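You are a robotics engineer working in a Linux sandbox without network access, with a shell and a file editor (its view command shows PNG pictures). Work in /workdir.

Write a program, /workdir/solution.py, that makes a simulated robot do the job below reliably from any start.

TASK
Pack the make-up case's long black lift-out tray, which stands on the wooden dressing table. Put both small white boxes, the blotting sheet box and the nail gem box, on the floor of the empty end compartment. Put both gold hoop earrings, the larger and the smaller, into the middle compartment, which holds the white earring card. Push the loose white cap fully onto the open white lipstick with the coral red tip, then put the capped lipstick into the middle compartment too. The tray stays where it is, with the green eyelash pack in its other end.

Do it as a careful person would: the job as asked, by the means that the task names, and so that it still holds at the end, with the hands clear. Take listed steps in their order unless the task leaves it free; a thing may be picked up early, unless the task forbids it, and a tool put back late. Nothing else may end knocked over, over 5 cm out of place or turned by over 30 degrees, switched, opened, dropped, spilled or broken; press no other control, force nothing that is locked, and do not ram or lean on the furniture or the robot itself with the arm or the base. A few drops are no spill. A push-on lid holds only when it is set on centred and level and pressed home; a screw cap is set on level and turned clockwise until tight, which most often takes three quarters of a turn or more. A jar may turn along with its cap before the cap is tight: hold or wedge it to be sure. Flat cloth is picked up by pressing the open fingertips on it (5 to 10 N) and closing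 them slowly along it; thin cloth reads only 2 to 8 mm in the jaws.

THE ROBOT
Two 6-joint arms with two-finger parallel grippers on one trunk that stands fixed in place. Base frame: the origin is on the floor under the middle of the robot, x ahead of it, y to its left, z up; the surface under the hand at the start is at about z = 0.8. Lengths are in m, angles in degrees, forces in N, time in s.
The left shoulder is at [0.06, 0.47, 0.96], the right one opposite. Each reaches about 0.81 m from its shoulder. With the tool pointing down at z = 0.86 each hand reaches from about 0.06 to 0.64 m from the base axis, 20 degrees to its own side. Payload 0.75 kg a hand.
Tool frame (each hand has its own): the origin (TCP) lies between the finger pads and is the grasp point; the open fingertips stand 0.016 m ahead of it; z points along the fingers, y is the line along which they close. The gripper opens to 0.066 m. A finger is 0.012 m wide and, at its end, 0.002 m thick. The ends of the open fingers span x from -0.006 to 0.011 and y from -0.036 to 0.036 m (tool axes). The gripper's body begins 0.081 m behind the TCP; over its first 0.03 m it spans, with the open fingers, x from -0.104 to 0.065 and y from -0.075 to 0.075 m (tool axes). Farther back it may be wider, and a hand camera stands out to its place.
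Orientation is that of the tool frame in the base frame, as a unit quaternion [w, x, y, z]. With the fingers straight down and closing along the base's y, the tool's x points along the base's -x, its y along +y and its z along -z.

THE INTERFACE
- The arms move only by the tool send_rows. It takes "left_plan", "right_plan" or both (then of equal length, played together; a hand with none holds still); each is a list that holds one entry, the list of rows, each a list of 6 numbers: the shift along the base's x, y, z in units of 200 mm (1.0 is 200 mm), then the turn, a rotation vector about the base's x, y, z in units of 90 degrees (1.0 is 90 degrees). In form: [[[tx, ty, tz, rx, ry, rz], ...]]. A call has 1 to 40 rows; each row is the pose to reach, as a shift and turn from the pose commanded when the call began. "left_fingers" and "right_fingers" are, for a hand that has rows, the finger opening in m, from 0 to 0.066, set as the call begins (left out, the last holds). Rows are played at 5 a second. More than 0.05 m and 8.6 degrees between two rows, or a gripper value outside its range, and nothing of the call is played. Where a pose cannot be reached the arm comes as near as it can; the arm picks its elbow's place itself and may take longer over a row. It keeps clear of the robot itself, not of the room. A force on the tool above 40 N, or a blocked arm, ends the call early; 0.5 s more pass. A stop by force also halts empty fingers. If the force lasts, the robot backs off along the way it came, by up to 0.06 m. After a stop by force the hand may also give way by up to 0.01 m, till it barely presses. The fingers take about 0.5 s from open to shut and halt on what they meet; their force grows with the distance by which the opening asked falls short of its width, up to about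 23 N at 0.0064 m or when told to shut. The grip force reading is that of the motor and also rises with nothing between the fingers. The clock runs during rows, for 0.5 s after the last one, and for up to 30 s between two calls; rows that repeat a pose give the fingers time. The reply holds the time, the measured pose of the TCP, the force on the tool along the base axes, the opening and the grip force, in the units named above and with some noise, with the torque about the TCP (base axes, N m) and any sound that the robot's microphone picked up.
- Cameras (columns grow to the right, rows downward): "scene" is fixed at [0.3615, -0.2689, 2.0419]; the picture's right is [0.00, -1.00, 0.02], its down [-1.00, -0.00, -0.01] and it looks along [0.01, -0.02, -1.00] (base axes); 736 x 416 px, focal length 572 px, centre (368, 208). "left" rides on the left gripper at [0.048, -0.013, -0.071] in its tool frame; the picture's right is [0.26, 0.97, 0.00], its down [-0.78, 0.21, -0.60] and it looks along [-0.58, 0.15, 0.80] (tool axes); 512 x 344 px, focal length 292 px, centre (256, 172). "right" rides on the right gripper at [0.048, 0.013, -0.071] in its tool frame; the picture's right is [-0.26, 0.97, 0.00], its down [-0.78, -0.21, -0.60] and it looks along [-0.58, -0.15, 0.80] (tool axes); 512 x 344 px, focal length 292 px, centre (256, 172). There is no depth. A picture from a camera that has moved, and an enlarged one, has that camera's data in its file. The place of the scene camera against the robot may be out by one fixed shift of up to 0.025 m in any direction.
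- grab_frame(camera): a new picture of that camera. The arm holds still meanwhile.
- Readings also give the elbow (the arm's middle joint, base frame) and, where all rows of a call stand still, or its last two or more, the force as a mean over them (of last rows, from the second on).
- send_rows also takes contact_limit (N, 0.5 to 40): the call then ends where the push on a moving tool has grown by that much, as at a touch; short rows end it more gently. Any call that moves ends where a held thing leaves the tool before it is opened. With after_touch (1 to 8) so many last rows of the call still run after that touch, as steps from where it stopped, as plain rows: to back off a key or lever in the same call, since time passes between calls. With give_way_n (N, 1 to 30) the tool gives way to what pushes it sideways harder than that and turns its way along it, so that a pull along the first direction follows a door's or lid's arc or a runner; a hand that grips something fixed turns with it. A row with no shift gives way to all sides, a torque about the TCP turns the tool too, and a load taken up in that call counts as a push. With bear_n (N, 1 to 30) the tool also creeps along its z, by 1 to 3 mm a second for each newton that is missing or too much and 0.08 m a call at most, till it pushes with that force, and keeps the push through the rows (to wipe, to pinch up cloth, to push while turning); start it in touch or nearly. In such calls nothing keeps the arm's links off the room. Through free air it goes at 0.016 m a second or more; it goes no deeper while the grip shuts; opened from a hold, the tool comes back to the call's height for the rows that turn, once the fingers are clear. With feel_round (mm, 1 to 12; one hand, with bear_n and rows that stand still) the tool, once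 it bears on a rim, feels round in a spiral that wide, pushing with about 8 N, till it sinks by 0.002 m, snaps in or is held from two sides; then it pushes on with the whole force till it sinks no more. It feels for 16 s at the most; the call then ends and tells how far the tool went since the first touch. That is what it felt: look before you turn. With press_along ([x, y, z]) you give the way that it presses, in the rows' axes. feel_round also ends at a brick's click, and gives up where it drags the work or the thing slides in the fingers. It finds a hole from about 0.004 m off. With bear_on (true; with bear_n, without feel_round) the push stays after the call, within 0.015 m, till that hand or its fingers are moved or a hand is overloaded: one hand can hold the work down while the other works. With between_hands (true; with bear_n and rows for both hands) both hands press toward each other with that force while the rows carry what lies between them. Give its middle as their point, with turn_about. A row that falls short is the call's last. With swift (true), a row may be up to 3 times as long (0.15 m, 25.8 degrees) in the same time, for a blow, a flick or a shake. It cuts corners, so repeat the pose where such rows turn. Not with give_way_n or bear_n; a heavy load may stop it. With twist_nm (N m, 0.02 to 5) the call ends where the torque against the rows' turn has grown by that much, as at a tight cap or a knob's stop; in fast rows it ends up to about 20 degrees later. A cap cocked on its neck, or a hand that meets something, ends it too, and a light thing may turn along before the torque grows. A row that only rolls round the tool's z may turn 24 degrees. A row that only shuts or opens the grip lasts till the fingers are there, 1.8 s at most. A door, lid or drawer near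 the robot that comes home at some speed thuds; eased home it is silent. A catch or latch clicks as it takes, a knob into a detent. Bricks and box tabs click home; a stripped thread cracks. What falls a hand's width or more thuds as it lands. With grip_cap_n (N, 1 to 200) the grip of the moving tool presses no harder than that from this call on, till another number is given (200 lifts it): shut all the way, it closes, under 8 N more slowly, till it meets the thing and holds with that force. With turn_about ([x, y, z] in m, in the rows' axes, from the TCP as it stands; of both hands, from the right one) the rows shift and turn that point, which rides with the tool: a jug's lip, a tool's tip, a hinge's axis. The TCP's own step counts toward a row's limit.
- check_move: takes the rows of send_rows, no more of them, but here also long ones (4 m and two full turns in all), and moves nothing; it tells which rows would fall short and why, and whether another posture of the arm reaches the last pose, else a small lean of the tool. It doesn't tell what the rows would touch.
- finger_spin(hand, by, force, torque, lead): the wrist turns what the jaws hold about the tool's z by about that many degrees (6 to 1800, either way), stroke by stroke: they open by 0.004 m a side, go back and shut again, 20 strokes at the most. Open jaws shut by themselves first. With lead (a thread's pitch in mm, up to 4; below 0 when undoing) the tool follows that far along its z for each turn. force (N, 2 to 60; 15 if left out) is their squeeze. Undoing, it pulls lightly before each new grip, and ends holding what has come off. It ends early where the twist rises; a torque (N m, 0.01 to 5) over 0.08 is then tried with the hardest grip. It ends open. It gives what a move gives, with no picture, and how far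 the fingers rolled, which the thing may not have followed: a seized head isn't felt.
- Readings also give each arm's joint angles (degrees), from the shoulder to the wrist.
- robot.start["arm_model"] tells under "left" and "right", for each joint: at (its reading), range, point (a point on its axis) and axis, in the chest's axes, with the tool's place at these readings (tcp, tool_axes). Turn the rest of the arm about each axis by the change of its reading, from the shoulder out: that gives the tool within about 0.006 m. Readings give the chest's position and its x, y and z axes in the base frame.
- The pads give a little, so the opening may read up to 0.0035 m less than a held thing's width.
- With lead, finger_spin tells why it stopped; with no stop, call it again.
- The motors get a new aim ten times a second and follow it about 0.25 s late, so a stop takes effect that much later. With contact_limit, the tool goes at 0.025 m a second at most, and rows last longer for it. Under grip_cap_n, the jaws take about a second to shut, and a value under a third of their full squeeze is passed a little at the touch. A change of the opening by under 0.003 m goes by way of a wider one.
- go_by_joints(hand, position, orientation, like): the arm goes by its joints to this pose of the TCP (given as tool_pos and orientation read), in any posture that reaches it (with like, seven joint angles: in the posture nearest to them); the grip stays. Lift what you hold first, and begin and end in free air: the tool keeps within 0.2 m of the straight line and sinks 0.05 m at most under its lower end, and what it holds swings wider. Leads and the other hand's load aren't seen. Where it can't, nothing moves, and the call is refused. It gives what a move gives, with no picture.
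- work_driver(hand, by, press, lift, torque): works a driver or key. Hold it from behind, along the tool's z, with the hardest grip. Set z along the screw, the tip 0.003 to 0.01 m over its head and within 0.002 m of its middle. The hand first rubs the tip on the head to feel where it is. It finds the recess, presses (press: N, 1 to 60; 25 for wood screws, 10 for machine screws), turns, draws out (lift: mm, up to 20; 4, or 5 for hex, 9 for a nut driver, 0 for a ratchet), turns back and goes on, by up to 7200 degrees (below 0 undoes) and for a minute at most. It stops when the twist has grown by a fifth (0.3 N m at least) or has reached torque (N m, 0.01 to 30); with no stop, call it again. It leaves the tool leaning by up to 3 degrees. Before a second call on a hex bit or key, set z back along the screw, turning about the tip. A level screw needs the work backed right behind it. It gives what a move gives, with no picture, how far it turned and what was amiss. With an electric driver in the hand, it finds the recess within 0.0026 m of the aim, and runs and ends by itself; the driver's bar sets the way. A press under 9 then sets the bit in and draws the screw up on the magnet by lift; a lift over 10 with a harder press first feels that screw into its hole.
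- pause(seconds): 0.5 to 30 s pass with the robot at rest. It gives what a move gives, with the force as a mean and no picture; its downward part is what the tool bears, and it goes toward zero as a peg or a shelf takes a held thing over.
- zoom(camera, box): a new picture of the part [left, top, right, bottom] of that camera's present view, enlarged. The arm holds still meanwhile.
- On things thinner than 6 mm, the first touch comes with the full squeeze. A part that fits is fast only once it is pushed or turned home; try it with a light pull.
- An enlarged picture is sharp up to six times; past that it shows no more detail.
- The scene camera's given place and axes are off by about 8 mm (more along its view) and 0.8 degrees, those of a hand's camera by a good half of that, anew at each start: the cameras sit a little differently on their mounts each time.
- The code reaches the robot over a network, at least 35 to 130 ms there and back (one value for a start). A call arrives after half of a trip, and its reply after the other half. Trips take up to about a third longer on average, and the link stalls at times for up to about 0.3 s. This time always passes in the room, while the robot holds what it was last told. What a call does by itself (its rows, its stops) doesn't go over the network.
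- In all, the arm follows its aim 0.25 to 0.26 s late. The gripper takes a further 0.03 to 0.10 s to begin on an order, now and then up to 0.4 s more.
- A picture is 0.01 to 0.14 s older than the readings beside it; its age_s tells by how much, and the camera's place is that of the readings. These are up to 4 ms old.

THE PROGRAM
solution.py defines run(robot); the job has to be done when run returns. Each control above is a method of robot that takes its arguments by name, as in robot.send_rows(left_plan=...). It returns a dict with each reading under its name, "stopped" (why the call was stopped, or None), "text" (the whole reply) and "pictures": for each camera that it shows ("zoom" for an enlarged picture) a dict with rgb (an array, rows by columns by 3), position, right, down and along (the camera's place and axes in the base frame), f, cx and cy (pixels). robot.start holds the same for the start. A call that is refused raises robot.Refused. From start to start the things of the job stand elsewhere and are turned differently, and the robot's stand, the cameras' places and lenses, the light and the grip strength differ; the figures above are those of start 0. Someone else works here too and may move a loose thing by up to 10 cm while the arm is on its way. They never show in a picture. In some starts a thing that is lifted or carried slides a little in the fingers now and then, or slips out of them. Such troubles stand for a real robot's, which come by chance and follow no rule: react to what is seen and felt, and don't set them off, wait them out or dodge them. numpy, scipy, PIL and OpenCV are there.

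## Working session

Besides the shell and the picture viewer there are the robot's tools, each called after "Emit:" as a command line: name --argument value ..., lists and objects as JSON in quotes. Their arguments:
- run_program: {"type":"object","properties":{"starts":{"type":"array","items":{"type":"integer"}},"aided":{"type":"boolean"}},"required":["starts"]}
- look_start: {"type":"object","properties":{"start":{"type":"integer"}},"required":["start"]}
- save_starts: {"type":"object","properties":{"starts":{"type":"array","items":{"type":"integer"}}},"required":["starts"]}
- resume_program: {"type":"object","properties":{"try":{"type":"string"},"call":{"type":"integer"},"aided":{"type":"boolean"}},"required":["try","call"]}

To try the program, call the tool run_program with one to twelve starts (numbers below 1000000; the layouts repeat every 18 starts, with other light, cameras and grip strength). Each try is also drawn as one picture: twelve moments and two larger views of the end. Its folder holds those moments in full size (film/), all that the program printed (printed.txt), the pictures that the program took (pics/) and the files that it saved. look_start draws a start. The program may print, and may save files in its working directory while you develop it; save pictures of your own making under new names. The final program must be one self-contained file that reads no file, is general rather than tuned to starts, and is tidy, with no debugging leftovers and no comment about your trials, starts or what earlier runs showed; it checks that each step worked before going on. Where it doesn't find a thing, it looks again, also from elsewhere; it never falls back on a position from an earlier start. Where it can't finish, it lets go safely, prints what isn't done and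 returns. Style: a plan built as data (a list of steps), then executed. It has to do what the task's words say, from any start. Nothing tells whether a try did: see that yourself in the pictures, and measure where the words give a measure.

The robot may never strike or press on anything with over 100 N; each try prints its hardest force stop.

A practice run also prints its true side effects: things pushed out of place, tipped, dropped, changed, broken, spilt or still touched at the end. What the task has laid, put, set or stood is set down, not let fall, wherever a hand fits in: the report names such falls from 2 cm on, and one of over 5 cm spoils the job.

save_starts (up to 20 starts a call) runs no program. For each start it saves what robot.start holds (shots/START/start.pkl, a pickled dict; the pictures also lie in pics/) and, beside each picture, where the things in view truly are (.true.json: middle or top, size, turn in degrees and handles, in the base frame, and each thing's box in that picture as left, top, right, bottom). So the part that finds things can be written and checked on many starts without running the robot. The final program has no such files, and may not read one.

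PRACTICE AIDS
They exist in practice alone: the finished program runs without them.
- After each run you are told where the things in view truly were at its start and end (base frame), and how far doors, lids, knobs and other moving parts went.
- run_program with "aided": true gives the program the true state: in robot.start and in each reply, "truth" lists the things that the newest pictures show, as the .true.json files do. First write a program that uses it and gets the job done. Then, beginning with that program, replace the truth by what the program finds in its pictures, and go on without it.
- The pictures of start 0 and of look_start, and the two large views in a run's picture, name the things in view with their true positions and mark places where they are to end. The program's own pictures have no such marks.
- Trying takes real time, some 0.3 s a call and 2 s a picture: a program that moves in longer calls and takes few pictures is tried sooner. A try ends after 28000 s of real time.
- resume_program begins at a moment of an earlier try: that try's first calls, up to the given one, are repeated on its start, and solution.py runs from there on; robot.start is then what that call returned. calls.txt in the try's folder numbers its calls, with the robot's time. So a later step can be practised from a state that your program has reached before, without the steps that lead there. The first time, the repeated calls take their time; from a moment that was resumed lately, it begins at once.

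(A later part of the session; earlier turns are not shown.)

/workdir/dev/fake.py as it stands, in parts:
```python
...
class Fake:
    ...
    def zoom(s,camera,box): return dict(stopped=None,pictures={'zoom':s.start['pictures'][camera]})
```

```bash
cd /workdir/dev; cat p4_world.py
```

```text
# ----------------------------------------------------------------------------- things

class Thing:
    """A thing that stands upright. Once seen, its place and yaw are a part of the estimate."""

    def __init__(self, name, shape, estimate):
        self.name, self.shape, self.estimate = name, shape, estimate
        self.foot = None

    @property
    def known(self):
        return self.foot is not None

    def pose(self):
        x, y, yaw = self.estimate[self.name]
        return shift(x, y, self.foot) @ turn(2, yaw)

    def place(self):
        return place_of(self.pose())

    def block(self, berth):
        size = self.shape.size
        return Block(self.pose() @ shift(z=size[2] / 2), size, berth)

    def assume(self, pose, doubt):
        """Take it to stand at this pose, give or take a length."""
        self.foot = pose[2, 3]
        self.estimate.restart(self.name, self.deviations(doubt), [*pose[:2, 3], yaw_of(pose)])

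    def loosen(self, doubt):
        self.estimate.loosen(self.name, self.deviations(doubt))

    def deviations(self, doubt):
        return [doubt, doubt, min(doubt / self.shape.size[0], 0.2) * (len(self.shape.yaws) > 1)]

    def observe(self, picture, least=0.55, guess=None):
        """Find it near its place and learn from that. Tells whether it is there."""
        def predict():
            return picture.seen_from(self.pose())

        names, slop, width = (picture.camera, self.name), self.shape.slop, self.shape.size[1]
        to_eye = np.r_[place_of(inverse(predict())), 0, 0, 0] * 2 * slop / width
        noise = np.diag(np.repeat([slop, slop / width], 3) ** 2) + np.outer(to_eye, to_eye)
        spread = np.linalg.cholesky(self.estimate.doubt(predict, names, noise))
        if guess is None:
            sighting = picture.track(self.shape, self.pose(), spread)
        else:
            start = np.linalg.solve(spread, untwist(inverse(self.pose()) @ guess))
            sighting = picture.fit(self.shape, self.pose(), spread, start)
        if sighting.quality > least:
            self.estimate.update(predict, names, noise, picture.seen_from(sighting.pose),
                                 sighting.covariance)
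        return sighting.quality > least

    def adopt(self, picture, sighting, foot):
        """Take it to be what was sighted, wherever it was before."""
        self.assume(shift(*sighting.pose[:2, 3], foot) @ turn(2, yaw_of(sighting.pose)), 0.06)
        self.observe(picture, 0.3, sighting.pose)


def tray_walls(tray, berth=0.008):
    """The four walls and the two dividers."""
    (length, width), wall = TRAY_OUTER, (TRAY_OUTER[1] - TRAY_INNER[1]) / 2
    walls = [(0, (width - wall) / 2, length, wall), ((length - wall) / 2, 0, wall, width),
             (COMPARTMENT_PITCH / 2, 0, wall, width)]
    return [Block(tray @ shift(side * x, side * y, TRAY_HEIGHT / 2), np.r_[size, TRAY_HEIGHT], berth)
            for x, y, *size in walls for side in (1, -1)]


# ----------------------------------------------------------------------------- looking

PLATFORM = Block(shift(-0.05, 0, 0.7), np.array([0.5, 1.2, 0.27]), 0.02)
CLUTTER = Block(shift(0.6, 0, TABLE), np.array([0.8, 3, 0.13]), 0.015)
TABLE_CORNERS = np.array([[0.24, -0.95], [0.74, 0.95]])
SCENE_ERRORS = np.r_[0.015, 0.015, 0.02, np.full(3, 0.8 * DEG)]
LEANS = np.array([-24, -12, 0, 12, 24]) * DEG


def views(place, distances, leans=LEANS):
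    """Poses of a hand whose camera sees a place between the fingers and beyond them."""
    distances = np.asarray(distances)
    return products(shift(*place), YAWS, turn(0, leans[::2]), DOWN @ turn(1, leans),
                    shift(0.4 * distances - 0.008, 0, -distances))


class Workplace:
    """What is known of the table, and the looking that keeps it up to date."""

    def __init__(self, robot):
        self.robot, self.estimate = robot, Filter()
        self.estimate.restart("scene", SCENE_ERRORS)
        self.arms = [Arm(robot, side, self.estimate) for side in ("left", "right")]
        self.tray = Thing("tray", TRAY_SHAPE, self.estimate)
        self.card = Thing("earring card", CARD_SHAPE, self.estimate)
        self.things = {name: Thing(name, shape, self.estimate) for name, shape in [
            ("first box", BOX_SHAPE), ("second box", BOX_SHAPE), ("first hoop", HOOP_SHAPE),
            ("second hoop", HOOP_SHAPE), ("cap", CAP_SHAPE), ("lipstick", LIPSTICK_SHAPE)]}
        self.overview, self.tiles, self.case = None, [], None
        self.parked, self.surveyed = set(), False

    def furniture(self):
        return [PLATFORM] + ([Block(self.case, CASE, 0.035)] if self.case is not None else [])

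    def obstacles(self, *but):
        """All that a hand has to keep clear of near the table, but for these things."""
        things = [thing for thing in self.things.values()
                  if thing.known and thing not in but and thing.shape.size[2] > 0.01]
        return (self.furniture() + tray_walls(self.tray.pose())
                + [thing.block(0.008 if thing.shape is BOX_SHAPE else 0.02) for thing in things])

    def travel(self, arm, pose):
        """Move an arm above the things on the table, with the other one out of the way."""
        for other in self.arms:
            if other is not arm:
                self.park(other)
        self.parked.discard(arm)
        self.surveyed = False
        arm.travel(pose, self.furniture() + [CLUTTER])

    def park(self, arm):
        if arm not in self.parked:
            if self.case is None and arm.pose()[0, 3] > 0.25:
                arm.slide(shift(0.25 - arm.pose()[0, 3]) @ arm.pose(), 1.0)
            side = np.sign(arm.chain.shoulder[1])
            arm.travel(shift(0.085, side * 0.2, 1.03) @ turn(2, -side * 60 * DEG) @ DOWN,
                       self.furniture() + [CLUTTER])
            self.parked.add(arm)

    def scene_picture(self, box=None):
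        data = shot(self.robot, "scene", box)
        return Picture("scene", data, lambda: camera_pose(data) @ twist(self.estimate["scene"]))

    def hand_picture(self, arm, data, q=None):
        """A hand's picture in which the fingers, what they hold and what is hidden are ignored."""
        q = arm.q if q is None else q
        picture = Picture(arm.side, data, lambda: arm.pose(q) @ arm.mount(),
                          0.002 if arm.calibrated else 0.015)
        for side in (1, -1):
            picture.hide(arm.pose(q), finger_body(arm.opening, side, [0, 0.06]))
        if arm.held:
            picture.hide(arm.pose(q) @ arm.hold, arm.held.shape.vertices)
        picture.blocks = self.furniture()[1:]
        if self.tray.known:
            picture.blocks += tray_walls(self.tray.pose() @ shift(z=-TRIM_HEIGHT / 2))
        return picture

    def look(self, arm, closely_at=None):
        """A picture from a hand; enlarged round a place, if one is given."""
        box = None
        if closely_at is not None:
            view = self.hand_picture(arm, arm.first_picture)
            middle = view.pixels(transform(inverse(view.locate()), np.array([closely_at])))[0]
            corner = np.clip(middle - view.size / 4, 0, view.size / 2)
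            box = np.r_[corner, corner + view.size / 2]
        return self.hand_picture(arm, shot(self.robot, arm.side, box))

    def view_costs(self, arm, poses, points, shun=()):
        """How poorly each pose suits for seeing the points afresh."""
        costs = strain(arm.chain, poses, OPEN, self.furniture() + [CLUTTER])
        usable = np.isfinite(costs)
        if usable.any():
            q, view = arm.chain.joints(poses[usable]), self.hand_picture(arm, arm.first_picture)
            hidden = 1 - view.shows(points, poses[usable] @ arm.mount()).mean(1)
            novelty = np.min([norm((q - other) * [1.5, 1.5, 1.5, 1, 1, 0.4]) for other in shun]
                             or [0], 0)
            costs[usable] = 0.4 * costs[usable] + 6 * hidden + 0.2 * np.abs(q - arm.q).max(1) - novelty
        return costs

    def go_and_see(self, arms, poses, points, shun=()):
        """Bring the best of these hands to its best pose for seeing the points. Gives its arm."""
        costs = np.array([self.view_costs(arm, poses, points, shun) for arm in arms])
        which, best = np.unravel_index(costs.argmin(), costs.shape)
        if np.isinf(costs[which, best]):
            raise Trouble("no hand can get there to look")
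        arm = arms[which]
        if self.tray.known and len(arms) > 1:
            self.calibrate(arm)
        self.travel(arm, poses[best])
        return arm

    def survey(self):
        """Take the scene camera's pictures with the arms out of the way."""
        if not self.surveyed:
            for arm in self.arms:
                self.park(arm)
            self.overview = self.scene_picture()
            size = self.overview.size
            self.tiles = [self.scene_picture(np.r_[corner, corner + size * 9 / 16])
                          for corner in np.stack(grid([0, 7 / 16], [0, 7 / 16]), -1) * size]
            self.surveyed = True
            self.place_case()

    def place_case(self):
        self.case, covered = self.overview.find_case()
        if covered < 0.2:
            self.surveyed = False
            raise Trouble("the make-up case, which the arms must avoid, can't be made out")
        for picture in [self.overview] + self.tiles:
            picture.blocks = self.furniture()[1:]

    def find_tray(self):
        """Find the tray, and which way round it stands."""
        self.survey()
        picture, shun = self.overview, []
        for y in (0, -0.3, 0.3, -0.5, 0.5, None):
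            sightings = picture.find(TRAY_SHAPE, *TABLE_CORNERS)
            if sightings and sightings[0].quality > 0.55:
                break
            if y is None:
                raise Trouble("the tray can't be found")
            place = np.array([0.36, y, TABLE])
            picture = self.look(self.go_and_see(self.arms, views(place, [0.25]), place[None]))
        sighting = sightings[0]
        ends = sighting.pose @ turn(2, [0, np.pi])
        floor = np.stack(grid(COMPARTMENT_PITCH + np.linspace(-0.035, 0.035, 8),
                              np.linspace(-0.055, 0.055, 12), [0.02]), -1)
        tints = picture.sample(picture.tint(PINK), picture.pixels(transform(picture.seen_from(ends), floor)))
        sighting.pose = ends[np.argmin(np.nan_to_num(np.nanmean(tints, 1), nan=np.nanmedian(tints) - 0.3))]
        self.tray.adopt(picture, sighting, TABLE)

    def calibrate(self, arm):
        """Learn an arm's errors from the earring card, seen from all sides, and from its fingers."""
        if arm.calibrated:
            return
        shots, seen = [], 0
        while seen < 8:
            if len(shots) == 16:
                raise Trouble("the earring card isn't seen well enough to calibrate on")
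            target = self.card.pose() if seen else self.tray.pose() @ shift(z=FLOOR - TABLE)
            poses = views(place_of(target), [0.12, 0.17] if seen else [0.19, 0.23])
            points = transform(target, rectangle(CARD, 0.002, 2) * [1.2, 1.2, 1])
            self.go_and_see([arm], poses, points, [q for _, q in shots])
            shots.append((shot(self.robot, arm.side), arm.q))
            picture = self.hand_picture(arm, *shots[-1])
            seen += (self.card.known and self.card.observe(picture, 0.75)
                     or seen < 2 and self.spot(self.card, picture, self.tray.place(), 0.08, FLOOR, 0.8))
        self.calibrate_fingers(arm, [data for data, _ in shots])
        arm.calibrated = True
        for data, q in shots:
            self.tray.observe(self.hand_picture(arm, data, q), 0.65)
        self.place_case()

    def calibrate_fingers(self, arm, shots):
        """Fit the fingers to the brightest of many pictures, in which only they stay dark."""
        def predict():
            return inverse(arm.mount())

        brightest = dict(shots[0], rgb=np.max([data["rgb"] for data in shots], 0))
        picture = Picture(arm.side, brightest, arm.mount)
        noise = np.diag(np.repeat([0.0001, 0.1 * DEG], 3) ** 2)
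        spread = np.linalg.cholesky(self.estimate.doubt(predict, [arm.side], noise))
        for widening in (1, 1.5, 2, 3):
            sighting = picture.track(fingers_shape(arm.opening), np.eye(4), widening * spread)
            if sighting.matched > 0.6:
                self.estimate.update(predict, [arm.side], noise, picture.seen_from(sighting.pose),
                                     sighting.covariance)
                return
        raise Trouble("the fingers can't be made out")

    def sightings(self, thing, pictures, low, high, foot=TABLE):
        """Pictures and their sightings of what looks like the thing and isn't another, best first."""
        taken = [other.place() for other in self.things.values()
                 if other.known and other is not thing and other.shape is thing.shape]
        found = [(picture, sighting) for picture in pictures
                 for sighting in picture.find(thing.shape, low, high, foot)
                 if all(norm(place_of(sighting.pose) - place) > 0.02 for place in taken)]
        return sorted(found, key=lambda pair: -pair[1].quality)

    def spot(self, thing, picture, place, reach, foot=TABLE, least=0.62):
        """Seek a thing afresh round a place in one picture. Tells whether it is there."""
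        found = self.sightings(thing, [picture], place[:2] - reach, place[:2] + reach, foot)
        if found and found[0][1].quality > least:
            thing.adopt(*found[0], foot)
            return True
        return False

    def leads(self, thing):
        """Places where a thing may be, the likeliest first."""
        if thing.known:
            yield from [thing.place()] * 2
        if thing.known or not self.tiles:
            self.survey()
        tried = []
        for _, sighting in self.sightings(thing, self.tiles, *TABLE_CORNERS):
            place = np.r_[sighting.pose[:2, 3], TABLE]
            if sighting.quality > 0.35 and len(tried) < 4 and all(norm(place - p) > 0.04 for p in tried):
                tried.append(place)
                yield place
        cells = np.stack(grid(*(np.arange(*ends, 0.03) for ends in TABLE_CORNERS.T), [TABLE]), -1)
        away = norm(cells - (thing.place() if thing.known else self.tray.place()))
        cells = cells[np.argsort(away - 0.5 * ~self.overview.shows(cells)[0])]
        reach = np.min([norm(cells - arm.chain.shoulder) for arm in self.arms], 0)
        cells = cells[(reach < 0.7) & (self.furniture()[1].distance(cells) > 0.03)
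                      & (self.tray.block(0).distance(cells) > 0.02)]
        for _ in range(16):
            if len(cells):
                yield cells[0]
                cells = cells[norm(cells - cells[0]) > 0.11]

    def search(self, thing):
        """Look with the hands' cameras till the thing is found."""
        shun = []
        for place in self.leads(thing):
            try:
                arm = self.go_and_see(self.arms, views(place, [0.12, 0.16]), place + circle(0.06, 0.01, 8), shun)
            except Trouble:
                continue
            shun.append(arm.q)
            if self.spot(thing, self.look(arm), place, 0.14):
                return
        raise Trouble(f"the {thing.name} can't be found")
```

```bash
cd /workdir/dev; cat hook.py x_cap.py
```

```text
import pickle, time, os
class Proxy:
    def __init__(s,robot):
        s.r=robot; s.start=robot.start; s.Refused=robot.Refused; s.log=[('start',{},robot.start)]; s.T={}; s.t=0; s.n=0; s.note(robot.start)
    def note(s,r):
        s.t=r.get('time',s.t)
        for t in r.get('truth',[]): s.T[t['name'] if t['name']!='hoop earring' else 'hoop%d'%round(t['size'][0]*1000)]=t
    def __getattr__(s,n):
        def f(**k):
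            r=getattr(s.r,n)(**k); s.n+=1; s.note(r)
            if 'pictures' in r and r['pictures']:
                s.log.append((n,k,dict(r,pictures={c:dict(d,rgb=cv2.imencode('.jpg',d['rgb'][...,::-1],[1,97])[1]) for c,d in r['pictures'].items()})))
            else: s.log.append((n,k,r))
            if r['stopped']: dbg('STOP',r['stopped'])
            for l in r.get('text','').split('\n'):
                if 'sound' in l.lower() or 'heard' in l.lower() or 'click' in l.lower(): dbg('SOUND',l)
            return r
        return f
PX=None
def dbg(*a):
    with open('debug.txt','a') as f: print('[%d %.0f]'%(PX.n,PX.t),*a,file=f)
def mm(v): return (np.array(v)*1e3).round(1)
def overlay(pic,shape,pose,name):
    im=pic.rgb.clip(0,255).astype('u1')[...,::-1].copy(); im[pic.hidden>0,0]=120
    for u in pic.pixels(transform(pic.seen_from(pose),pic.outline(shape,pose)[0])):
        if abs(u).max()<5000: cv2.circle(im,(int(u[0]*16),int(u[1]*16)),8,(0,255,0),-1,cv2.LINE_AA,4)
    cv2.putText(im,name,(3,14),0,.5,(0,255,255),1); cv2.imwrite('ov_%04d_%s.jpg'%(PX.n,name.split(' q')[0].replace(' ','_')),im)
_fit=Picture.fit
def fit(s,*a,**k):
    r=_fit(s,*a,**k); Picture.last=r; return r
Picture.fit=fit
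_obs=Thing.observe
def observe(s,pic,least=0.55,guess=None):
    b=pic.seen_from(s.pose()); r=_obs(s,pic,least,guess); g=Picture.last
    dbg('  obs',pic.camera,s.name,'OK' if r else 'NO','%.2f/%.2f'%(g.matched,g.in_view),'moved',mm(place_of(inverse(b)@pic.seen_from(s.pose()))),'at',mm(s.place()))
    if s.name not in('tray','earring card') or not r: overlay(pic,s.shape,s.pose() if r else g.pose,'%s q%.2f'%(s.name,g.quality))
    return r
Thing.observe=observe
def traced(cls,*names):
    for n in names:
        def w(s,*a,_f=getattr(cls,n),_n=n,**k):
            dbg(_n,*[getattr(x,'name',getattr(x,'side',x if isinstance(x,str) else '')) for x in a])
            try: return _f(s,*a,**k)
            except Trouble as e: dbg('TROUBLE in',_n,e); raise
        setattr(cls,n,w)
traced(Workplace,'survey','find_tray','calibrate_fingers','search')
def hooked(main):
    def run(robot):
        global PX
        PX=robot=Proxy(robot); np.set_printoptions(precision=2,suppress=True,linewidth=170); t0=time.process_time()
        try: main(robot)
        finally: pickle.dump(robot.log,open('log.pkl','wb')); dbg('cpu',time.process_time()-t0)
    return run


def probe(robot):
    w=Workplace(robot); w.find_tray(); cap,lip=w.things['cap'],w.things['lipstick']
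    dbg('case',mm(place_of(w.case)),yaw_of(w.case)/DEG)
    for t in (cap,lip): w.search(t)
    dbg('case',mm(place_of(w.case)),yaw_of(w.case)/DEG)
    grips=shift(z=.026)@DOWN@turn(1,np.arange(-30,31,5)*DEG); best=None
    for arm in w.arms:
        picks=products(cap.pose(),YAWS,grips); puts=products(lip.pose()@shift(z=BASE_HEIGHT),YAWS,grips)
        c=strain(arm.chain,picks,.04,w.obstacles(cap),.06)+strain(arm.chain,puts,.03,w.obstacles(cap,lip),.06); k=c.argmin()
        if best is None or c[k]<best[0]: best=c[k],arm,inverse(cap.pose())@picks[k]
    c,arm,grip=best; dbg('arm',arm.side,c,arm.chain.joints(cap.pose()@grip)/DEG); w.calibrate(arm)
    for t in (lip,cap):
        w.travel(arm,shift(z=.07)@t.pose()@grip@shift(.03)); t.observe(w.look(arm,t.place()+[0,0,.03]))
    arm.set_fingers(.04); arm.slide(shift(z=.035)@cap.pose()@grip); cap.observe(w.look(arm,cap.place()+[0,0,.03]),.4)
    def miss(p): d=difference(p,arm.pose()); return mm(d[:3]),(d[3:]/DEG).round(1),'F',arm.reply[arm.side+'_contact_force']
    arm.settle(shift(z=.035)@cap.pose()@grip); dbg('hover',*miss(shift(z=.035)@cap.pose()@grip))
    arm.slide(cap.pose()@grip,.3,contact_limit=10); dbg('down',*miss(cap.pose()@grip)); cap.observe(w.look(arm,cap.place()+[0,0,.03]),.3)
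    arm.set_fingers(0); dbg('shut',arm.opening,*miss(cap.pose()@grip)); hold=inverse(arm.pose())@cap.pose()
    def inhand(hold):
        pic=w.look(arm,place_of(arm.pose())); pic.hidden[:]=0; pic.blocks=[]
        s=pic.track(CAP_SHAPE,arm.pose()@hold,np.diag([.001,.001,.001,.03,.03,0])); h=inverse(arm.pose())@s.pose; overlay(pic,CAP_SHAPE,s.pose,'held q%.2f'%s.quality)
        d=difference(hold,h); dbg('in hand %.2f'%s.quality,mm(place_of(h)),'change',mm(d[:3]),d[3:]/DEG,'sd',mm(np.sqrt(np.diag(s.covariance))),'tilt',lean_of(s.pose)/DEG,'open',arm.opening); return h
    hold=inhand(hold); arm.slide(shift(z=.08)@arm.pose()); hold=inhand(hold); arm.held,arm.hold=cap,hold
    def over(z): return lip.pose()@shift(z=z)@inverse(hold)
    w.travel(arm,over(.085)@shift(.025)); lip.observe(w.look(arm,lip.place()+[0,0,.04]),.3); hold=arm.hold=inhand(hold)
    arm.slide(over(.085),.3); dbg('over',*miss(over(.085)))
    for z in (.075,.069):
        arm.slide(over(z),.3); dbg('z',z,*miss(over(z))); lip.observe(w.look(arm,lip.place()+[0,0,.04]),.2)
    for z in (.06,.052,.047,.042,.035,.028,.0255,.024):
        r=arm.slide(over(z),.3,contact_limit=12); dbg('z',z,*miss(over(z))); w.look(arm,lip.place()+[0,0,.03])
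        if r: break
    arm.send(np.zeros((8,6)),bear_n=15); dbg('bear',*miss(over(BASE_HEIGHT)),arm.reply['text']); w.look(arm,lip.place()+[0,0,.03])
    arm.slide(shift(z=.012)@arm.pose(),.3); dbg('lift',*miss(over(BASE_HEIGHT))); w.look(arm,lip.place()+[0,0,.03])
    arm.slide(over(BASE_HEIGHT-.001),.3,contact_limit=10); arm.set_fingers(.04); arm.slide(shift(z=.06)@arm.pose()); arm.held=None
    w.travel(arm,shift(z=.09)@lip.pose()@grip@shift(.06)); w.look(arm,lip.place()+[0,0,.03])
run=hooked(probe)
```

```bash
cd /workdir; ls; ls runs runs/011_start0 runs/011_start0/pics | head -100; cat runs/011_start0/debug.txt; cat dev/t_plan0.py; cat dev/off.py dev/truth.py dev/fake.py
```

```text
__pycache__
dev
pics
runs
shots
solution.py
start0
tools_truth.py
runs:
002_start0
003_start0
003_start11
003_start14
004_start3
005_start0
006_start5
007_start0
008_start0
009_start30
009_start7
010_start30
010_start35
011_start0

runs/011_start0:
calls.txt
debug.txt
film
film.png
log.pkl
ov_0026_tray.jpg
ov_0028_cap.jpg
ov_0030_lipstick.jpg
ov_0032_lipstick.jpg
ov_0034_cap.jpg
ov_0037_cap.jpg
ov_0041_cap.jpg
ov_0043_held.jpg
ov_0045_held.jpg
ov_0047_lipstick.jpg
ov_0048_held.jpg
ov_0051_lipstick.jpg
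ov_0053_lipstick.jpg
pics
printed.txt
solution.py

runs/011_start0/pics:
000_left.json
000_left.png
000_right.json
000_right.png
000_scene.json
000_scene.png
006_scene.json
006_scene.png
007_zoom.json
007_zoom.png
008_zoom.json
008_zoom.png
009_zoom.json
009_zoom.png
010_zoom.json
010_zoom.png
013_right.json
013_right.png
015_right.json
015_right.png
018_right.json
018_right.png
020_right.json
020_right.png
023_right.json
023_right.png
025_right.json
025_right.png
029_right.json
029_right.png
032_right.json
032_right.png
035_right.json
035_right.png
037_right.json
037_right.png
040_zoom.json
040_zoom.png
042_zoom.json
042_zoom.png
045_zoom.json
045_zoom.png
050_zoom.json
050_zoom.png
052_zoom.json
052_zoom.png
055_zoom.json
055_zoom.png
057_zoom.json
057_zoom.png
058_zoom.json
058_zoom.png
061_zoom.json
061_zoom.png
064_zoom.json
064_zoom.png
066_zoom.json
066_zoom.png
068_zoom.json
068_zoom.png
[0 0] find_tray
[0 0] survey
[9 8]   obs scene tray OK 1.00/1.00 moved [-1.   0.   4.2] at [ 355.3 -387.8  800. ]
[9 8] case [ 733.3 -483.4 1027.5] 1.999152388276007
[9 8] search cap
[11 16]   obs right earring card OK 0.97/0.93 moved [-0.1 -0.   5.4] at [ 300.1 -385.9  803. ]
[13 20]   obs right earring card OK 0.99/0.91 moved [ -0.9 -11.1   0.4] at [ 308.5 -383.4  803. ]
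[15 25]   obs right earring card OK 0.97/0.88 moved [ 4.6  6.5 -2. ] at [ 304.  -383.7  803. ]
[17 29]   obs right earring card OK 1.00/0.83 moved [-0.2 -0.2  0.3] at [ 304.8 -383.4  803. ]
[19 32]   obs right earring card OK 0.97/0.90 moved [0.3 0.4 0. ] at [ 305.3 -383.1  803. ]
[21 34]   obs right earring card OK 1.00/0.91 moved [ 0.1 -0.   0. ] at [ 305.5 -383.3  803. ]
[24 42]   obs right earring card OK 1.00/0.94 moved [-0.8  0.1 -0.2] at [ 305.4 -383.5  803. ]
[26 45]   obs right earring card OK 1.00/0.90 moved [-0.2 -0.4  0.2] at [ 305.2 -382.9  803. ]
[26 45] calibrate_fingers right 
[26 45]   obs right tray OK 1.00/0.58 moved [11.1 21.1  0.1] at [ 333.9 -380.5  800. ]
[26 45]   obs right tray OK 0.95/0.48 moved [-1.   0.8 -0. ] at [ 333.3 -381.3  800. ]
[26 45]   obs right tray OK 0.99/0.37 moved [ 1.2 -0.2  0.1] at [ 333.3 -380.2  800. ]
[26 45]   obs right tray OK 0.98/0.43 moved [-3.3 -0.4  0.1] at [ 334.2 -384.   800. ]
[26 45]   obs right tray OK 0.87/0.59 moved [-1.2 -0.1  0. ] at [ 334.2 -385.3  800. ]
[26 45]   obs right tray OK 0.95/0.41 moved [ 0.4 -0.   0. ] at [ 334.2 -385.   800. ]
[26 45]   obs right tray NO 0.93/0.15 moved [ 0. -0.  0.] at [ 334.2 -385.   800. ]
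[26 45]   obs right tray OK 1.00/0.34 moved [-0.1  0.2 -0. ] at [ 334.1 -385.   800. ]
[28 50]   obs right cap OK 0.90/1.00 moved [ 0.   0.3 -0. ] at [ 317.8 -653.3  800. ]
[28 50] search lipstick
[30 53]   obs right lipstick OK 0.96/1.00 moved [-0.3 -0.3 -0.1] at [ 391.9 -722.3  800. ]
[30 53] case [ 715.5 -487.5 1027.5] 0.5269251950422668
[30 53] arm right 0.0010748107171589718 [-35.35  19.39 114.21   0.    46.41  -5.35]
[32 55]   obs right lipstick OK 0.89/1.00 moved [ 0.1 -0.2  0.1] at [ 391.8 -722.6  800. ]
[34 57]   obs right cap OK 0.96/1.00 moved [-0.1 -0.1 -0.1] at [ 316.7 -654.8  800. ]
[37 60]   obs right cap OK 0.95/1.00 moved [-0.1  0.1 -0.1] at [ 317.9 -653.2  800. ]
[39 63] hover [0.  0.3 0.5] [0.1 0.2 0.2] F [-6.2, 5.5, -0.1]
[40 65] down [-0.9 -0.4  0. ] [-0.   0.1 -0.2] F [1.9, -3.1, 6.2]
[41 65]   obs right cap OK 0.65/1.00 moved [-0.1 -0.  -0.4] at [ 319.2 -650.9  800. ]
[42 66] shut 0.02 [-0.7 -0.1 -0.7] [-0.1 -0.2  0.3] F [5.3, -3.5, 9.5]
[43 66] in hand 0.61 [-1.2 -0.4 27. ] change [-0.7 -0.8  1.6] [ 1.8  -2.77 -0.01] sd [0.1 0.1 0.2 1.8 1.8 0. ] tilt 3.30314280729208 open 0.02
[45 68] in hand 0.64 [-0.4 -0.1 24. ] change [ 0.8  0.3 -3. ] [0.03 0.52 0.02] sd [0.  0.1 0.1 1.8 1.6 0. ] tilt 2.484785069900705 open 0.02
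[47 70]   obs right lipstick NO 0.00/0.00 moved [ 0. -0.  0.] at [ 394.1 -719.6  800. ]
[48 70] in hand 0.51 [ 0.2  0.3 22.3] change [ 0.6  0.4 -1.6] [-0.55  1.1   0.02] sd [0.1 0.1 0.2 1.8 1.5 0. ] tilt 0.9894206321135147 open 0.02
[49 72] over [ 0.3  0.  -0.2] [0.1 0.2 0.3] F [-13.2, 9.9, -3.8]
[50 73] z 0.075 [-0.2  0.2  0.5] [ 0.1 -0.1 -0. ] F [3.6, -1.0, 6.1]
[51 73]   obs right lipstick OK 0.69/0.60 moved [ 0.1 -0.1  0.1] at [ 394.4 -718.8  800. ]
[52 75] z 0.069 [ 0.3 -0.   0.3] [-0.2  0.  -0.1] F [1.6, -0.9, 7.0]
[53 75]   obs right lipstick OK 0.65/0.55 moved [ 0.1 -0.   0.1] at [ 394.7 -717.9  800. ]
[54 76] z 0.06 [0.4 0.4 0.5] [-0.  -0.1 -0.2] F [3.1, -1.8, 6.8]
[56 77] z 0.052 [-0.6  0.4 -0.8] [ 0.3 -0.1 -0.3] F [-2.5, 3.4, 2.5]
[58 79] z 0.047 [0.9 0.5 1.3] [-0.1 -0.2  0.3] F [3.7, -3.6, 5.1]
[60 80] z 0.042 [-0.7 -0.2 -1.4] [0.1 0.2 0.2] F [4.5, -3.1, 7.0]
[62 82] z 0.035 [0.2 0.1 0.7] [ 0.1  0.  -0.1] F [1.2, -0.8, 6.2]
[64 83] z 0.028 [ 0.9 -1.1  2.4] [-0.3 -0.1 -0.2] F [4.4, -4.6, 11.6]
[66 84] z 0.0255 [ 1.5 -1.   3.9] [-0.4 -0.3 -0.2] F [4.1, -4.8, 16.0]
[68 86] z 0.024 [ 1.7 -1.8  3.5] [-0.3 -0.9 -0.3] F [5.3, -5.0, 18.5]
[70 88] bear [ 2.3 -1.7 -0.8] [-0.4 -1.2  0. ] F [3.2, -1.4, 18.8] time: 88.0
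left_tool_pos: [0.0868, 0.1966, 1.0476]
left_orientation: [0.005, 0.502, 0.865, -0.003]
left_contact_force: [-0.1, 1.0, 0.4]
left_mean force: [0.08, 0.52, 0.18]
left_moment: [0.02, -0.02, -0.01]
left_opening: 0.066
left_finger_force: 0.1
left_joint angles: [84.6, -16.2, 0.0, 109.5, -0.2, 86.2, 24.2]
left_elbow: [0.0569, 0.4959, 1.265]
right_tool_pos: [0.3991, -0.7245, 0.8649]
right_orientation: [0.011, 0.269, 0.963, 0.016]
right_contact_force: [3.2, -1.4, 18.8]
right_mean force: [3.0, -2.95, 19.22]
right_moment: [0.16, 0.32, 0.01]
right_opening: 0.02
right_finger_force: 22.9
right_joint angles: [-37.9, 21.3, 0.0, 99.4, 2.6, 58.9, -8.1]
right_elbow: [0.19, -0.5711, 1.218]
right joints allow a turn about the tool's z of: [180.0, -160.0]
chest position: [-0.0001, 0.0003, 0.96]
chest axes: [[1.0, 0.0, 0.0002], [0.0, 1.0, -0.0004], [-0.0002, 0.0004, 1.0]]
[72 90] lift [-2.7  3.1  0.3] [0.9 0.3 0. ] F [-4.3, 3.5, -7.6]
[74 91] STOP stopped in row 3 (right hand): the force on the tool changed by as much as was asked; the commanded pose now lies on the row's line, as far along as the tool got
[78 95] cpu 10.544336152
import sys,time; sys.path.insert(0,'dev')
from p1_kin import *
from truth import *
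np.set_printoptions(precision=2,suppress=True,linewidth=170)
def P(t,z=TABLE): return shift(t['centre'][0],t['centre'][1],z)@turn(2,t['yaw']*DEG)
for s in range(18):
    T=layout(s); st=start(s); ch={h:Chain(st['arm_model'][h],np.array([0,0,.96])) for h in('left','right')}
    if s==0:
        q=ch['right'].joints(shift(*st['right_tool_pos'])@DOWN@shift(*TIP)); print(q/DEG,st['right_joint angles'],ch['right'].pose(q)[:3,3],ch['right'].load(q))
    tray=P(T['lift-out tray'])
    B=[Block(P(T['case'])@shift(z=.2275),CASE,.03),Block(shift(-.05,0,.7),np.array([.5,1.2,.27]),.02)]
    for sg in(1,-1):
        B+=[Block(tray@shift(0,sg*.06925,.026),np.array([.356,.0045,.052]),.008),Block(tray@shift(sg*.17575,0,.026),np.array([.0045,.143,.052]),.008),Block(tray@shift(sg*.0595,0,.025),np.array([.004,.134,.05]),.008)]
    lip=Block(P(T['lipstick'])@shift(z=.0335),np.array([.02,.02,.067]),.02); cap=Block(P(T['lipstick cap'])@shift(z=.0235),np.array([.02,.02,.047]),.02)
    def best(picks,grips,goals,op,blocks,op2,lift=.06):
        out=[]
        for h,c in ch.items():
            a=strain(c,(picks[None]@grips[:,None]).reshape(-1,4,4),op,blocks,lift).reshape(len(grips),-1).min(1)
            b=strain(c,(goals[None]@grips[:,None]).reshape(-1,4,4),op2,blocks,lift).reshape(len(grips),-1).min(1)
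            i=np.argmin(a+b); out.append((a[i]+b[i],h[0],a[i],b[i],np.arcsin(grips[i,0,2])/DEG,a.min()))
        o=min(out); return '%s %.1f+%.1f l%.0f'%o[1:5]
    line=[]; t0=time.time()
    yaws=turn(2,np.arange(24)*15*DEG)
    for n in ('blotting sheet box','nail gem box'):
        lean,=grid(np.arange(-35,36,5)*DEG)
        line.append(best(P(T[n])@turn(2,[0,np.pi]),shift(z=.011)@DOWN@turn(1,lean),(tray@shift(-.119,np.array([.019,-.019]),.003)@turn(2,[[0],[np.pi]])).reshape(-1,4,4),.062,B,.052))
    for n in ('hoop60','hoop62'):
        side,lean=grid([1,-1],np.arange(-35,36,5)*DEG)
        gx,gy,gz,ya=grid([-.016,0,.016],[-.028,0,.028],[.004,.012],np.arange(24)*15*DEG)
        line.append(best(P(T[n])@yaws,shift(0,side*.029,.006*abs(np.sin(lean)))@DOWN@turn(1,lean),tray@shift(gx,gy,gz)@turn(2,ya),.02,B+[lip,cap],.01))
    lean,=grid(np.arange(-35,36,5)*DEG)
    line.append(best(P(T['lipstick cap'])@yaws,shift(z=.028)@DOWN@turn(1,lean),P(T['lipstick'],.827)@yaws,.04,B,.025))
    gx,gy,ya=grid([-.03,0,.03],[-.035],np.arange(24)*15*DEG)
    line.append(best(P(T['lipstick'])@yaws,shift(z=.05)@DOWN@turn(1,lean),tray@shift(gx,gy,.003)@turn(2,ya),.04,B,.03))
    print(s,' | '.join(line),'%.1fs'%(time.time()-t0))
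"""offline helpers: load parts, replay logged pictures"""
from scipy.optimize import least_squares
import sys,pickle,time,glob; sys.path.insert(0,'/workdir/dev')
exec(''.join(open(f'/workdir/dev/{p}.py').read() for p in('p1_kin','p2_arm','p3_see','p4_world')))
np.set_printoptions(precision=2,suppress=True,linewidth=190)
def tname(t): return t['name'] if t['name']!='hoop earring' else 'hoop%d'%round(t['size'][0]*1000)
def tpose(t,z=TABLE): return shift(t['centre'][0],t['centre'][1],z)@turn(2,t['yaw']*DEG)
def loadrun(run):
    L=pickle.load(open(f'/workdir/runs/{run}/log.pkl','rb')); T={}; P=[]; tag=''; last=L[0][2]
    for n,k,r,*_ in L:
        for t in r.get('truth',[]): T.setdefault(tname(t),t)
        if n=='tag': tag=k
        if 'left_opening' in r: last=r
        if n in('grab_frame','zoom'): P.append((tag,k['camera'],n=='zoom',list(r['pictures'].values())[0],last))
    class R: start=L[0][2]
    return R,T,P
def draw(pic,shape,pose,im=None,col=(0,255,0)):
    if im is None:
        im=pic.rgb.clip(0,255).astype('u1')[...,::-1].copy(); im[pic.hidden>0,0]=120
    pts=pic.outline(shape,pose)[0] if shape.solids else shape.probes.mean(1)
    for u in pic.pixels(transform(pic.seen_from(pose),pts)):
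        if abs(u).max()<5000: cv2.circle(im,(int(u[0]*16),int(u[1]*16)),8,col,-1,cv2.LINE_AA,4)
    return im
def sheet(ims,n,name='/tmp/m1.png',size=(512,344)):
    ims=[cv2.resize(i,size,interpolation=cv2.INTER_AREA) for i in ims]; ims+=[ims[0]*0]*(-len(ims)%n)
    cv2.imwrite(name,np.vstack([np.hstack(ims[i:i+n]) for i in range(0,len(ims),n)]))
def handpic(arm,data,opening=None):
    q=arm.chain.joints(camera_pose(data)@inverse(arm.given_mount))
    p=Picture(arm.side,data,lambda: arm.pose(q)@arm.mount()); p.q=q
    if opening is not None:
        for sd in(1,-1): p.hide(arm.pose(q),finger_body(opening,sd,[0,.06]))
    return p
def scenepic(est,data):
    g=camera_pose(data); return Picture('scene',data,lambda: g@twist(est['scene']))
def fitfingers(a,D):
    pic=Picture(a.side,dict(D[0],rgb=np.max([d['rgb'] for d in D],0)),a.mount); N=np.diag(np.r_[[.0001]*3,[.1*DEG]*3]**2); pr=lambda: inverse(a.mount())
    for i in range(3):
        s=pic.track(fingers_shape(OPEN),np.eye(4),np.linalg.cholesky(a.estimate.doubt(pr,[a.side],N)))
        if s.matched>.6: a.estimate.update(pr,[a.side],N,pic.seen_from(s.pose),s.covariance); return
    print('no fingers')
SH={'blotting sheet box':BOX_SHAPE,'nail gem box':BOX_SHAPE,'hoop60':HOOP_SHAPE,'hoop62':HOOP_SHAPE,'lipstick cap':CAP_SHAPE,'lipstick':LIPSTICK_SHAPE}
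def calib(run,h,n=8,verbose=True):
    R,T,P=loadrun(run); est=Filter(); a=Arm(R,h,est); D=[p[3] for p in P if p[1]==h and p[0] in('cal','') and not p[2]][:n]
    if len(D)<6: return None
    tray=Thing('tray',TRAY_SHAPE,est); card=Thing('card',CARD_SHAPE,est); tray.assume(tpose(T['lift-out tray']),.02); card.assume(tpose(T['earring card'],TABLE+.003),.02)
    fitfingers(a,D); out=''
    for d in D:
        pic=handpic(a,d,OPEN); b=inverse(tray.pose())@a.pose(pic.q); ok=tray.observe(pic); pic.blocks=tray_walls(tray.pose()); ok2=card.observe(pic)
        out+=' %.2f/%.2f:%.1f'%(tray.sighting.quality,card.sighting.quality,norm(difference(b,inverse(tray.pose())@a.pose(pic.q))[:3])*1e3)
    if verbose: print(run,h,out)
    return a,tray,card,T,P
import json,pickle,numpy as np
def layout(s):
    T={}
    for c in ('scene','left','right'):
        for x in json.load(open(f'/workdir/shots/{s}/pics/000_{c}.true.json'))['things']:
            n=x['name']
            if n=='hoop earring': n='hoop%d'%round(x['size'][0]*1000)
            T[n]=x
    if 'lipstick cap' not in T: 
        l=T['make-up case left latch']['centre']; T['lipstick cap']={'centre':[l[0]-.262,l[1]-.166,.823],'yaw':0}
    c=T['lipstick cap']['centre']; T['case']={'centre':[c[0]+.402,c[1]+.168,.965],'yaw':0}
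    return T
def start(s): return pickle.load(open(f'/workdir/shots/{s}/start.pkl','rb'))
"""crude kinematic stand-in robot for smoke tests (no pictures of its own)"""
import pickle,json,numpy as np
from scipy.spatial.transform import Rotation as R
class Fake:
    class Refused(Exception): pass
    def __init__(s,n):
        s.start=pickle.load(open(f'/workdir/shots/{n}/start.pkl','rb')); s.start['truth']=sum([json.load(open(f'/workdir/shots/{n}/pics/000_{c}.true.json'))['things'] for c in('scene','left','right')],[]); s.r=dict(s.start); s.t=0
    def send_rows(s,**k):
        for h in('left','right'):
            if h+'_plan' in k:
                rows=np.array(k[h+'_plan'][0]); d=np.diff(np.r_[np.zeros((1,6)),rows],axis=0); assert len(rows)<=40 and np.linalg.norm(d[:,:3],axis=1).max()<.25 and np.linalg.norm(d[:,3:],axis=1).max()<8.6/90
                s.r=dict(s.r); s.r[h+'_tool_pos']=list(np.array(s.r[h+'_tool_pos'])+rows[-1,:3]*.2); s.t+=len(rows)*.2+.6; s.r['time']=s.t
                s.r[h+'_orientation']=list(np.roll((R.from_rotvec(rows[-1,3:]*np.pi/2)*R.from_quat(np.roll(s.r[h+'_orientation'],-1))).as_quat(),1))
        return s.r
    def grab_frame(s,camera): return dict(stopped=None,pictures=s.start['pictures'])
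    def zoom(s,camera,box): return dict(stopped=None,pictures={'zoom':s.start['pictures'][camera]})
```

View /workdir/start0/pics/000_scene.png

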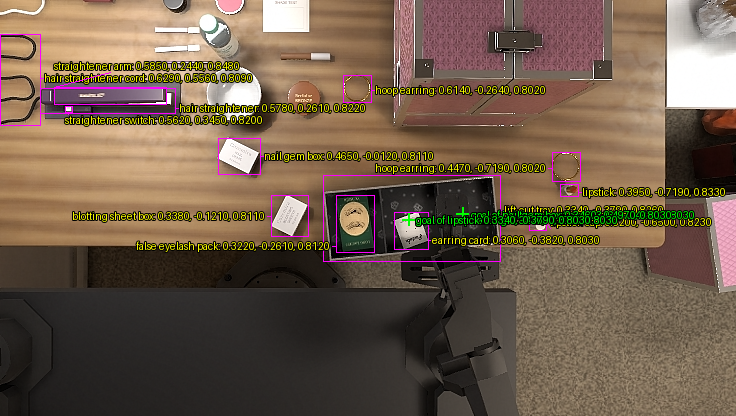

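```bash
cd /workdir/dev; python -c "
import cv2,numpy as np,glob
d='/workdir/runs/011_start0/'
f=['ov_0034_cap','ov_0037_cap','ov_0041_cap','ov_0043_held','ov_0045_held','ov_0047_lipstick','ov_0048_held','ov_0051_lipstick','ov_0053_lipstick']
ims=[cv2.imread(d+x+'.jpg') for x in f]; print([i.shape for i in ims])
ims=[cv2.resize(i,(600,403),interpolation=cv2.INTER_AREA) for i in ims]
cv2.imwrite('/tmp/m1.png',np.vstack([np.hstack(ims[i:i+3]) for i in (0,3,6)]))"
```

```text
[(344, 512, 3), (344, 512, 3), (344, 512, 3), (344, 512, 3), (344, 512, 3), (344, 512, 3), (344, 512, 3), (344, 512, 3), (344, 512, 3)]
```

View /tmp/m1.png

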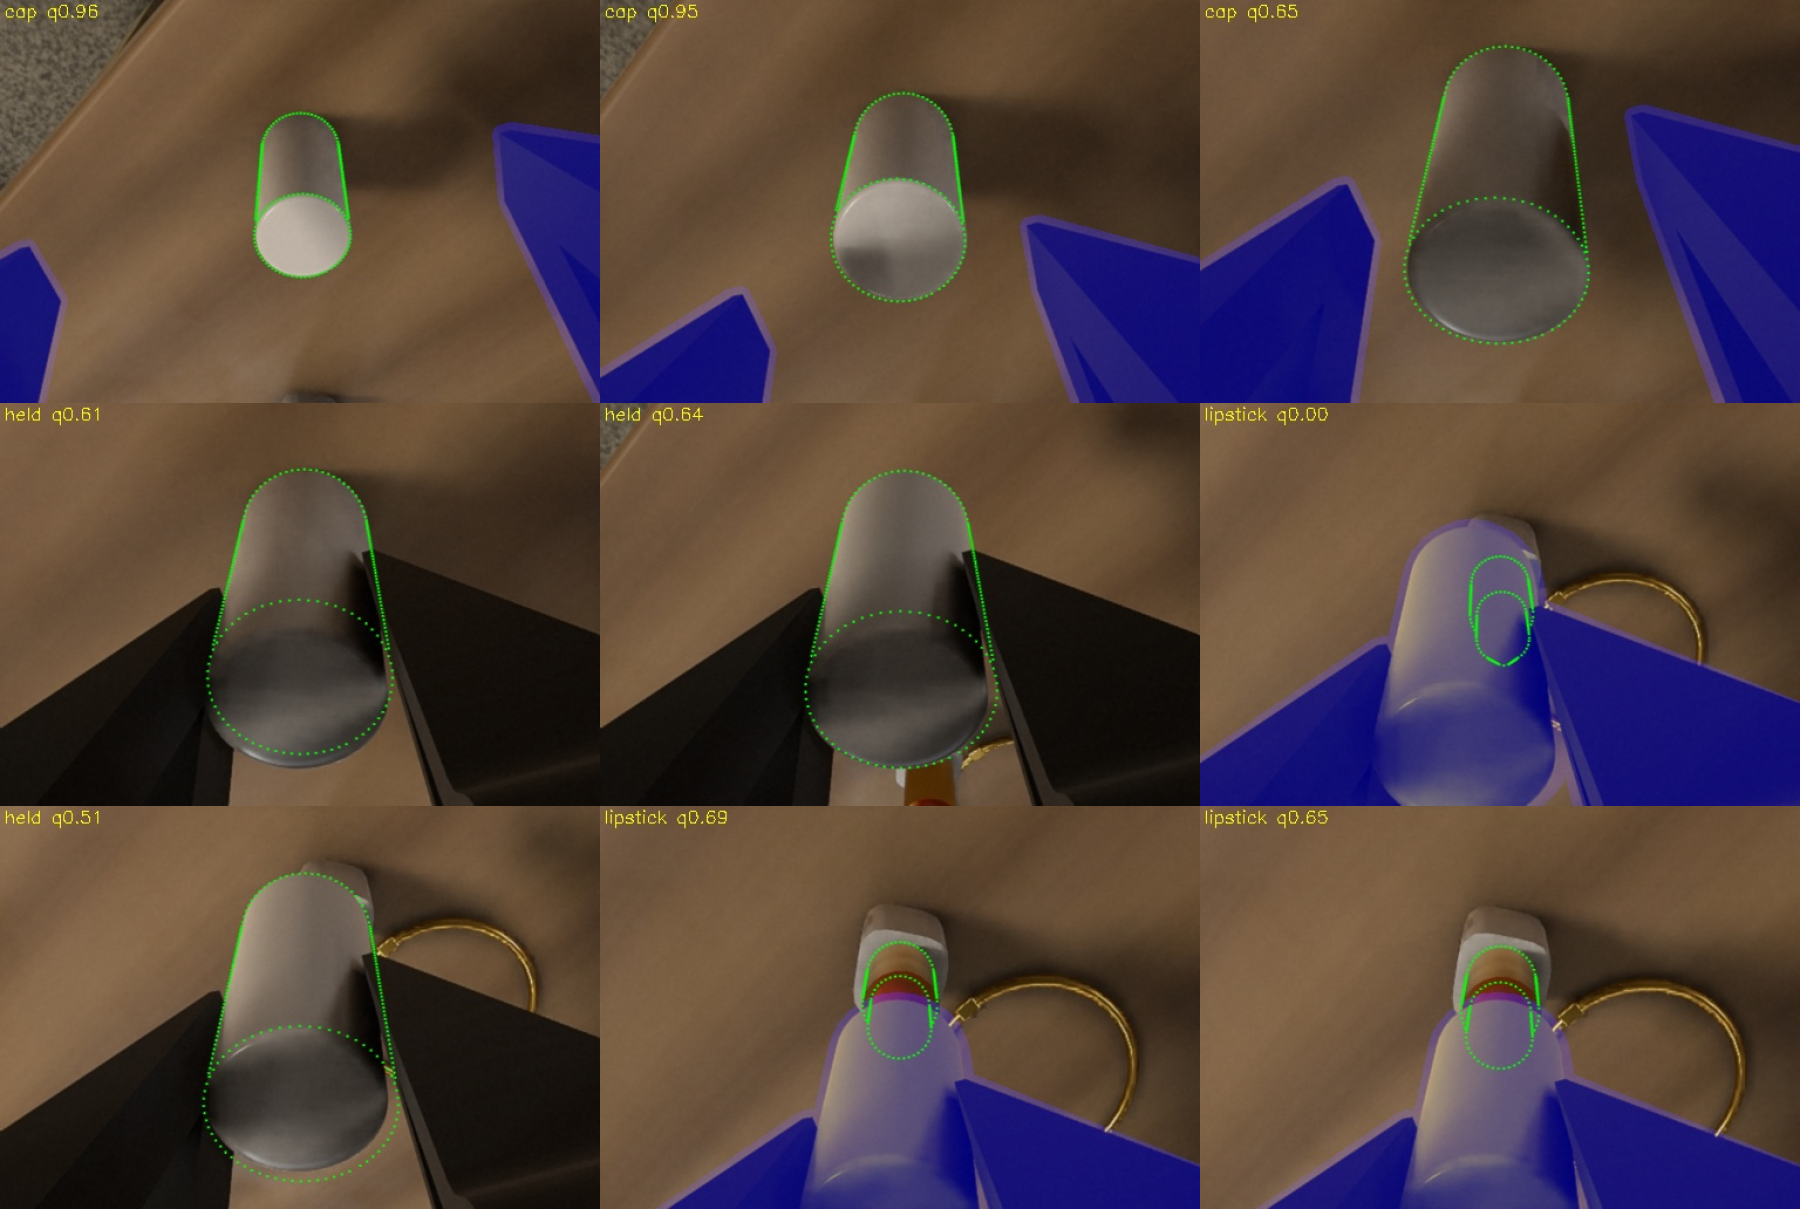

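```bash
cd /workdir/dev; ls ../runs/011_start0/pics | tail -32 | tr '\n' ' '; python -c "
import cv2,numpy as np,glob
d='/workdir/runs/011_start0/pics/'
f=sorted(glob.glob(d+'*zoom.png'))[-8:]+[d+'013_right.png',d+'020_right.png',d+'023_right.png',d+'025_right.png']
print(f)
ims=[cv2.resize(cv2.imread(x),(480,322),interpolation=cv2.INTER_AREA) for x in f]
cv2.imwrite('/tmp/m1.png',np.vstack([np.hstack(ims[i:i+4]) for i in (0,4,8)]))"; cat ../runs/011_start0/printed.txt | head; tail -22 ../runs/011_start0/calls.txt | cut -c1-220
```

```text
055_zoom.json 055_zoom.png 057_zoom.json 057_zoom.png 058_zoom.json 058_zoom.png 061_zoom.json 061_zoom.png 064_zoom.json 064_zoom.png 066_zoom.json 066_zoom.png 068_zoom.json 068_zoom.png 070_zoom.json 070_zoom.png 073_zoom.json 073_zoom.png 075_zoom.json 075_zoom.png 077_zoom.json 077_zoom.png 079_zoom.json 079_zoom.png 082_zoom.json 082_zoom.png 084_zoom.json 084_zoom.png 086_zoom.json 086_zoom.png 092_zoom.json 092_zoom.png ['/workdir/runs/011_start0/pics/073_zoom.png', '/workdir/runs/011_start0/pics/075_zoom.png', '/workdir/runs/011_start0/pics/077_zoom.png', '/workdir/runs/011_start0/pics/079_zoom.png', '/workdir/runs/011_start0/pics/082_zoom.png', '/workdir/runs/011_start0/pics/084_zoom.png', '/workdir/runs/011_start0/pics/086_zoom.png', '/workdir/runs/011_start0/pics/092_zoom.png', '/workdir/runs/011_start0/pics/013_right.png', '/workdir/runs/011_start0/pics/020_right.png', '/workdir/runs/011_start0/pics/023_right.png', '/workdir/runs/011_start0/pics/025_right.png']
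57 77.5 s zoom
58 78.8 s send_rows
59 78.9 s zoom
60 80.1 s send_rows
61 80.2 s zoom
62 81.5 s send_rows
63 81.6 s zoom
64 82.9 s send_rows
65 83.0 s zoom
66 84.2 s send_rows
67 84.3 s zoom
68 85.6 s send_rows
69 85.7 s zoom
70 88.0 s send_rows
71 88.1 s zoom
72 89.5 s send_rows
73 89.7 s zoom
74 91.1 s send_rows
75 92.1 s send_rows
76 93.8 s send_rows
77 95.3 s send_rows
78 95.4 s zoom
```

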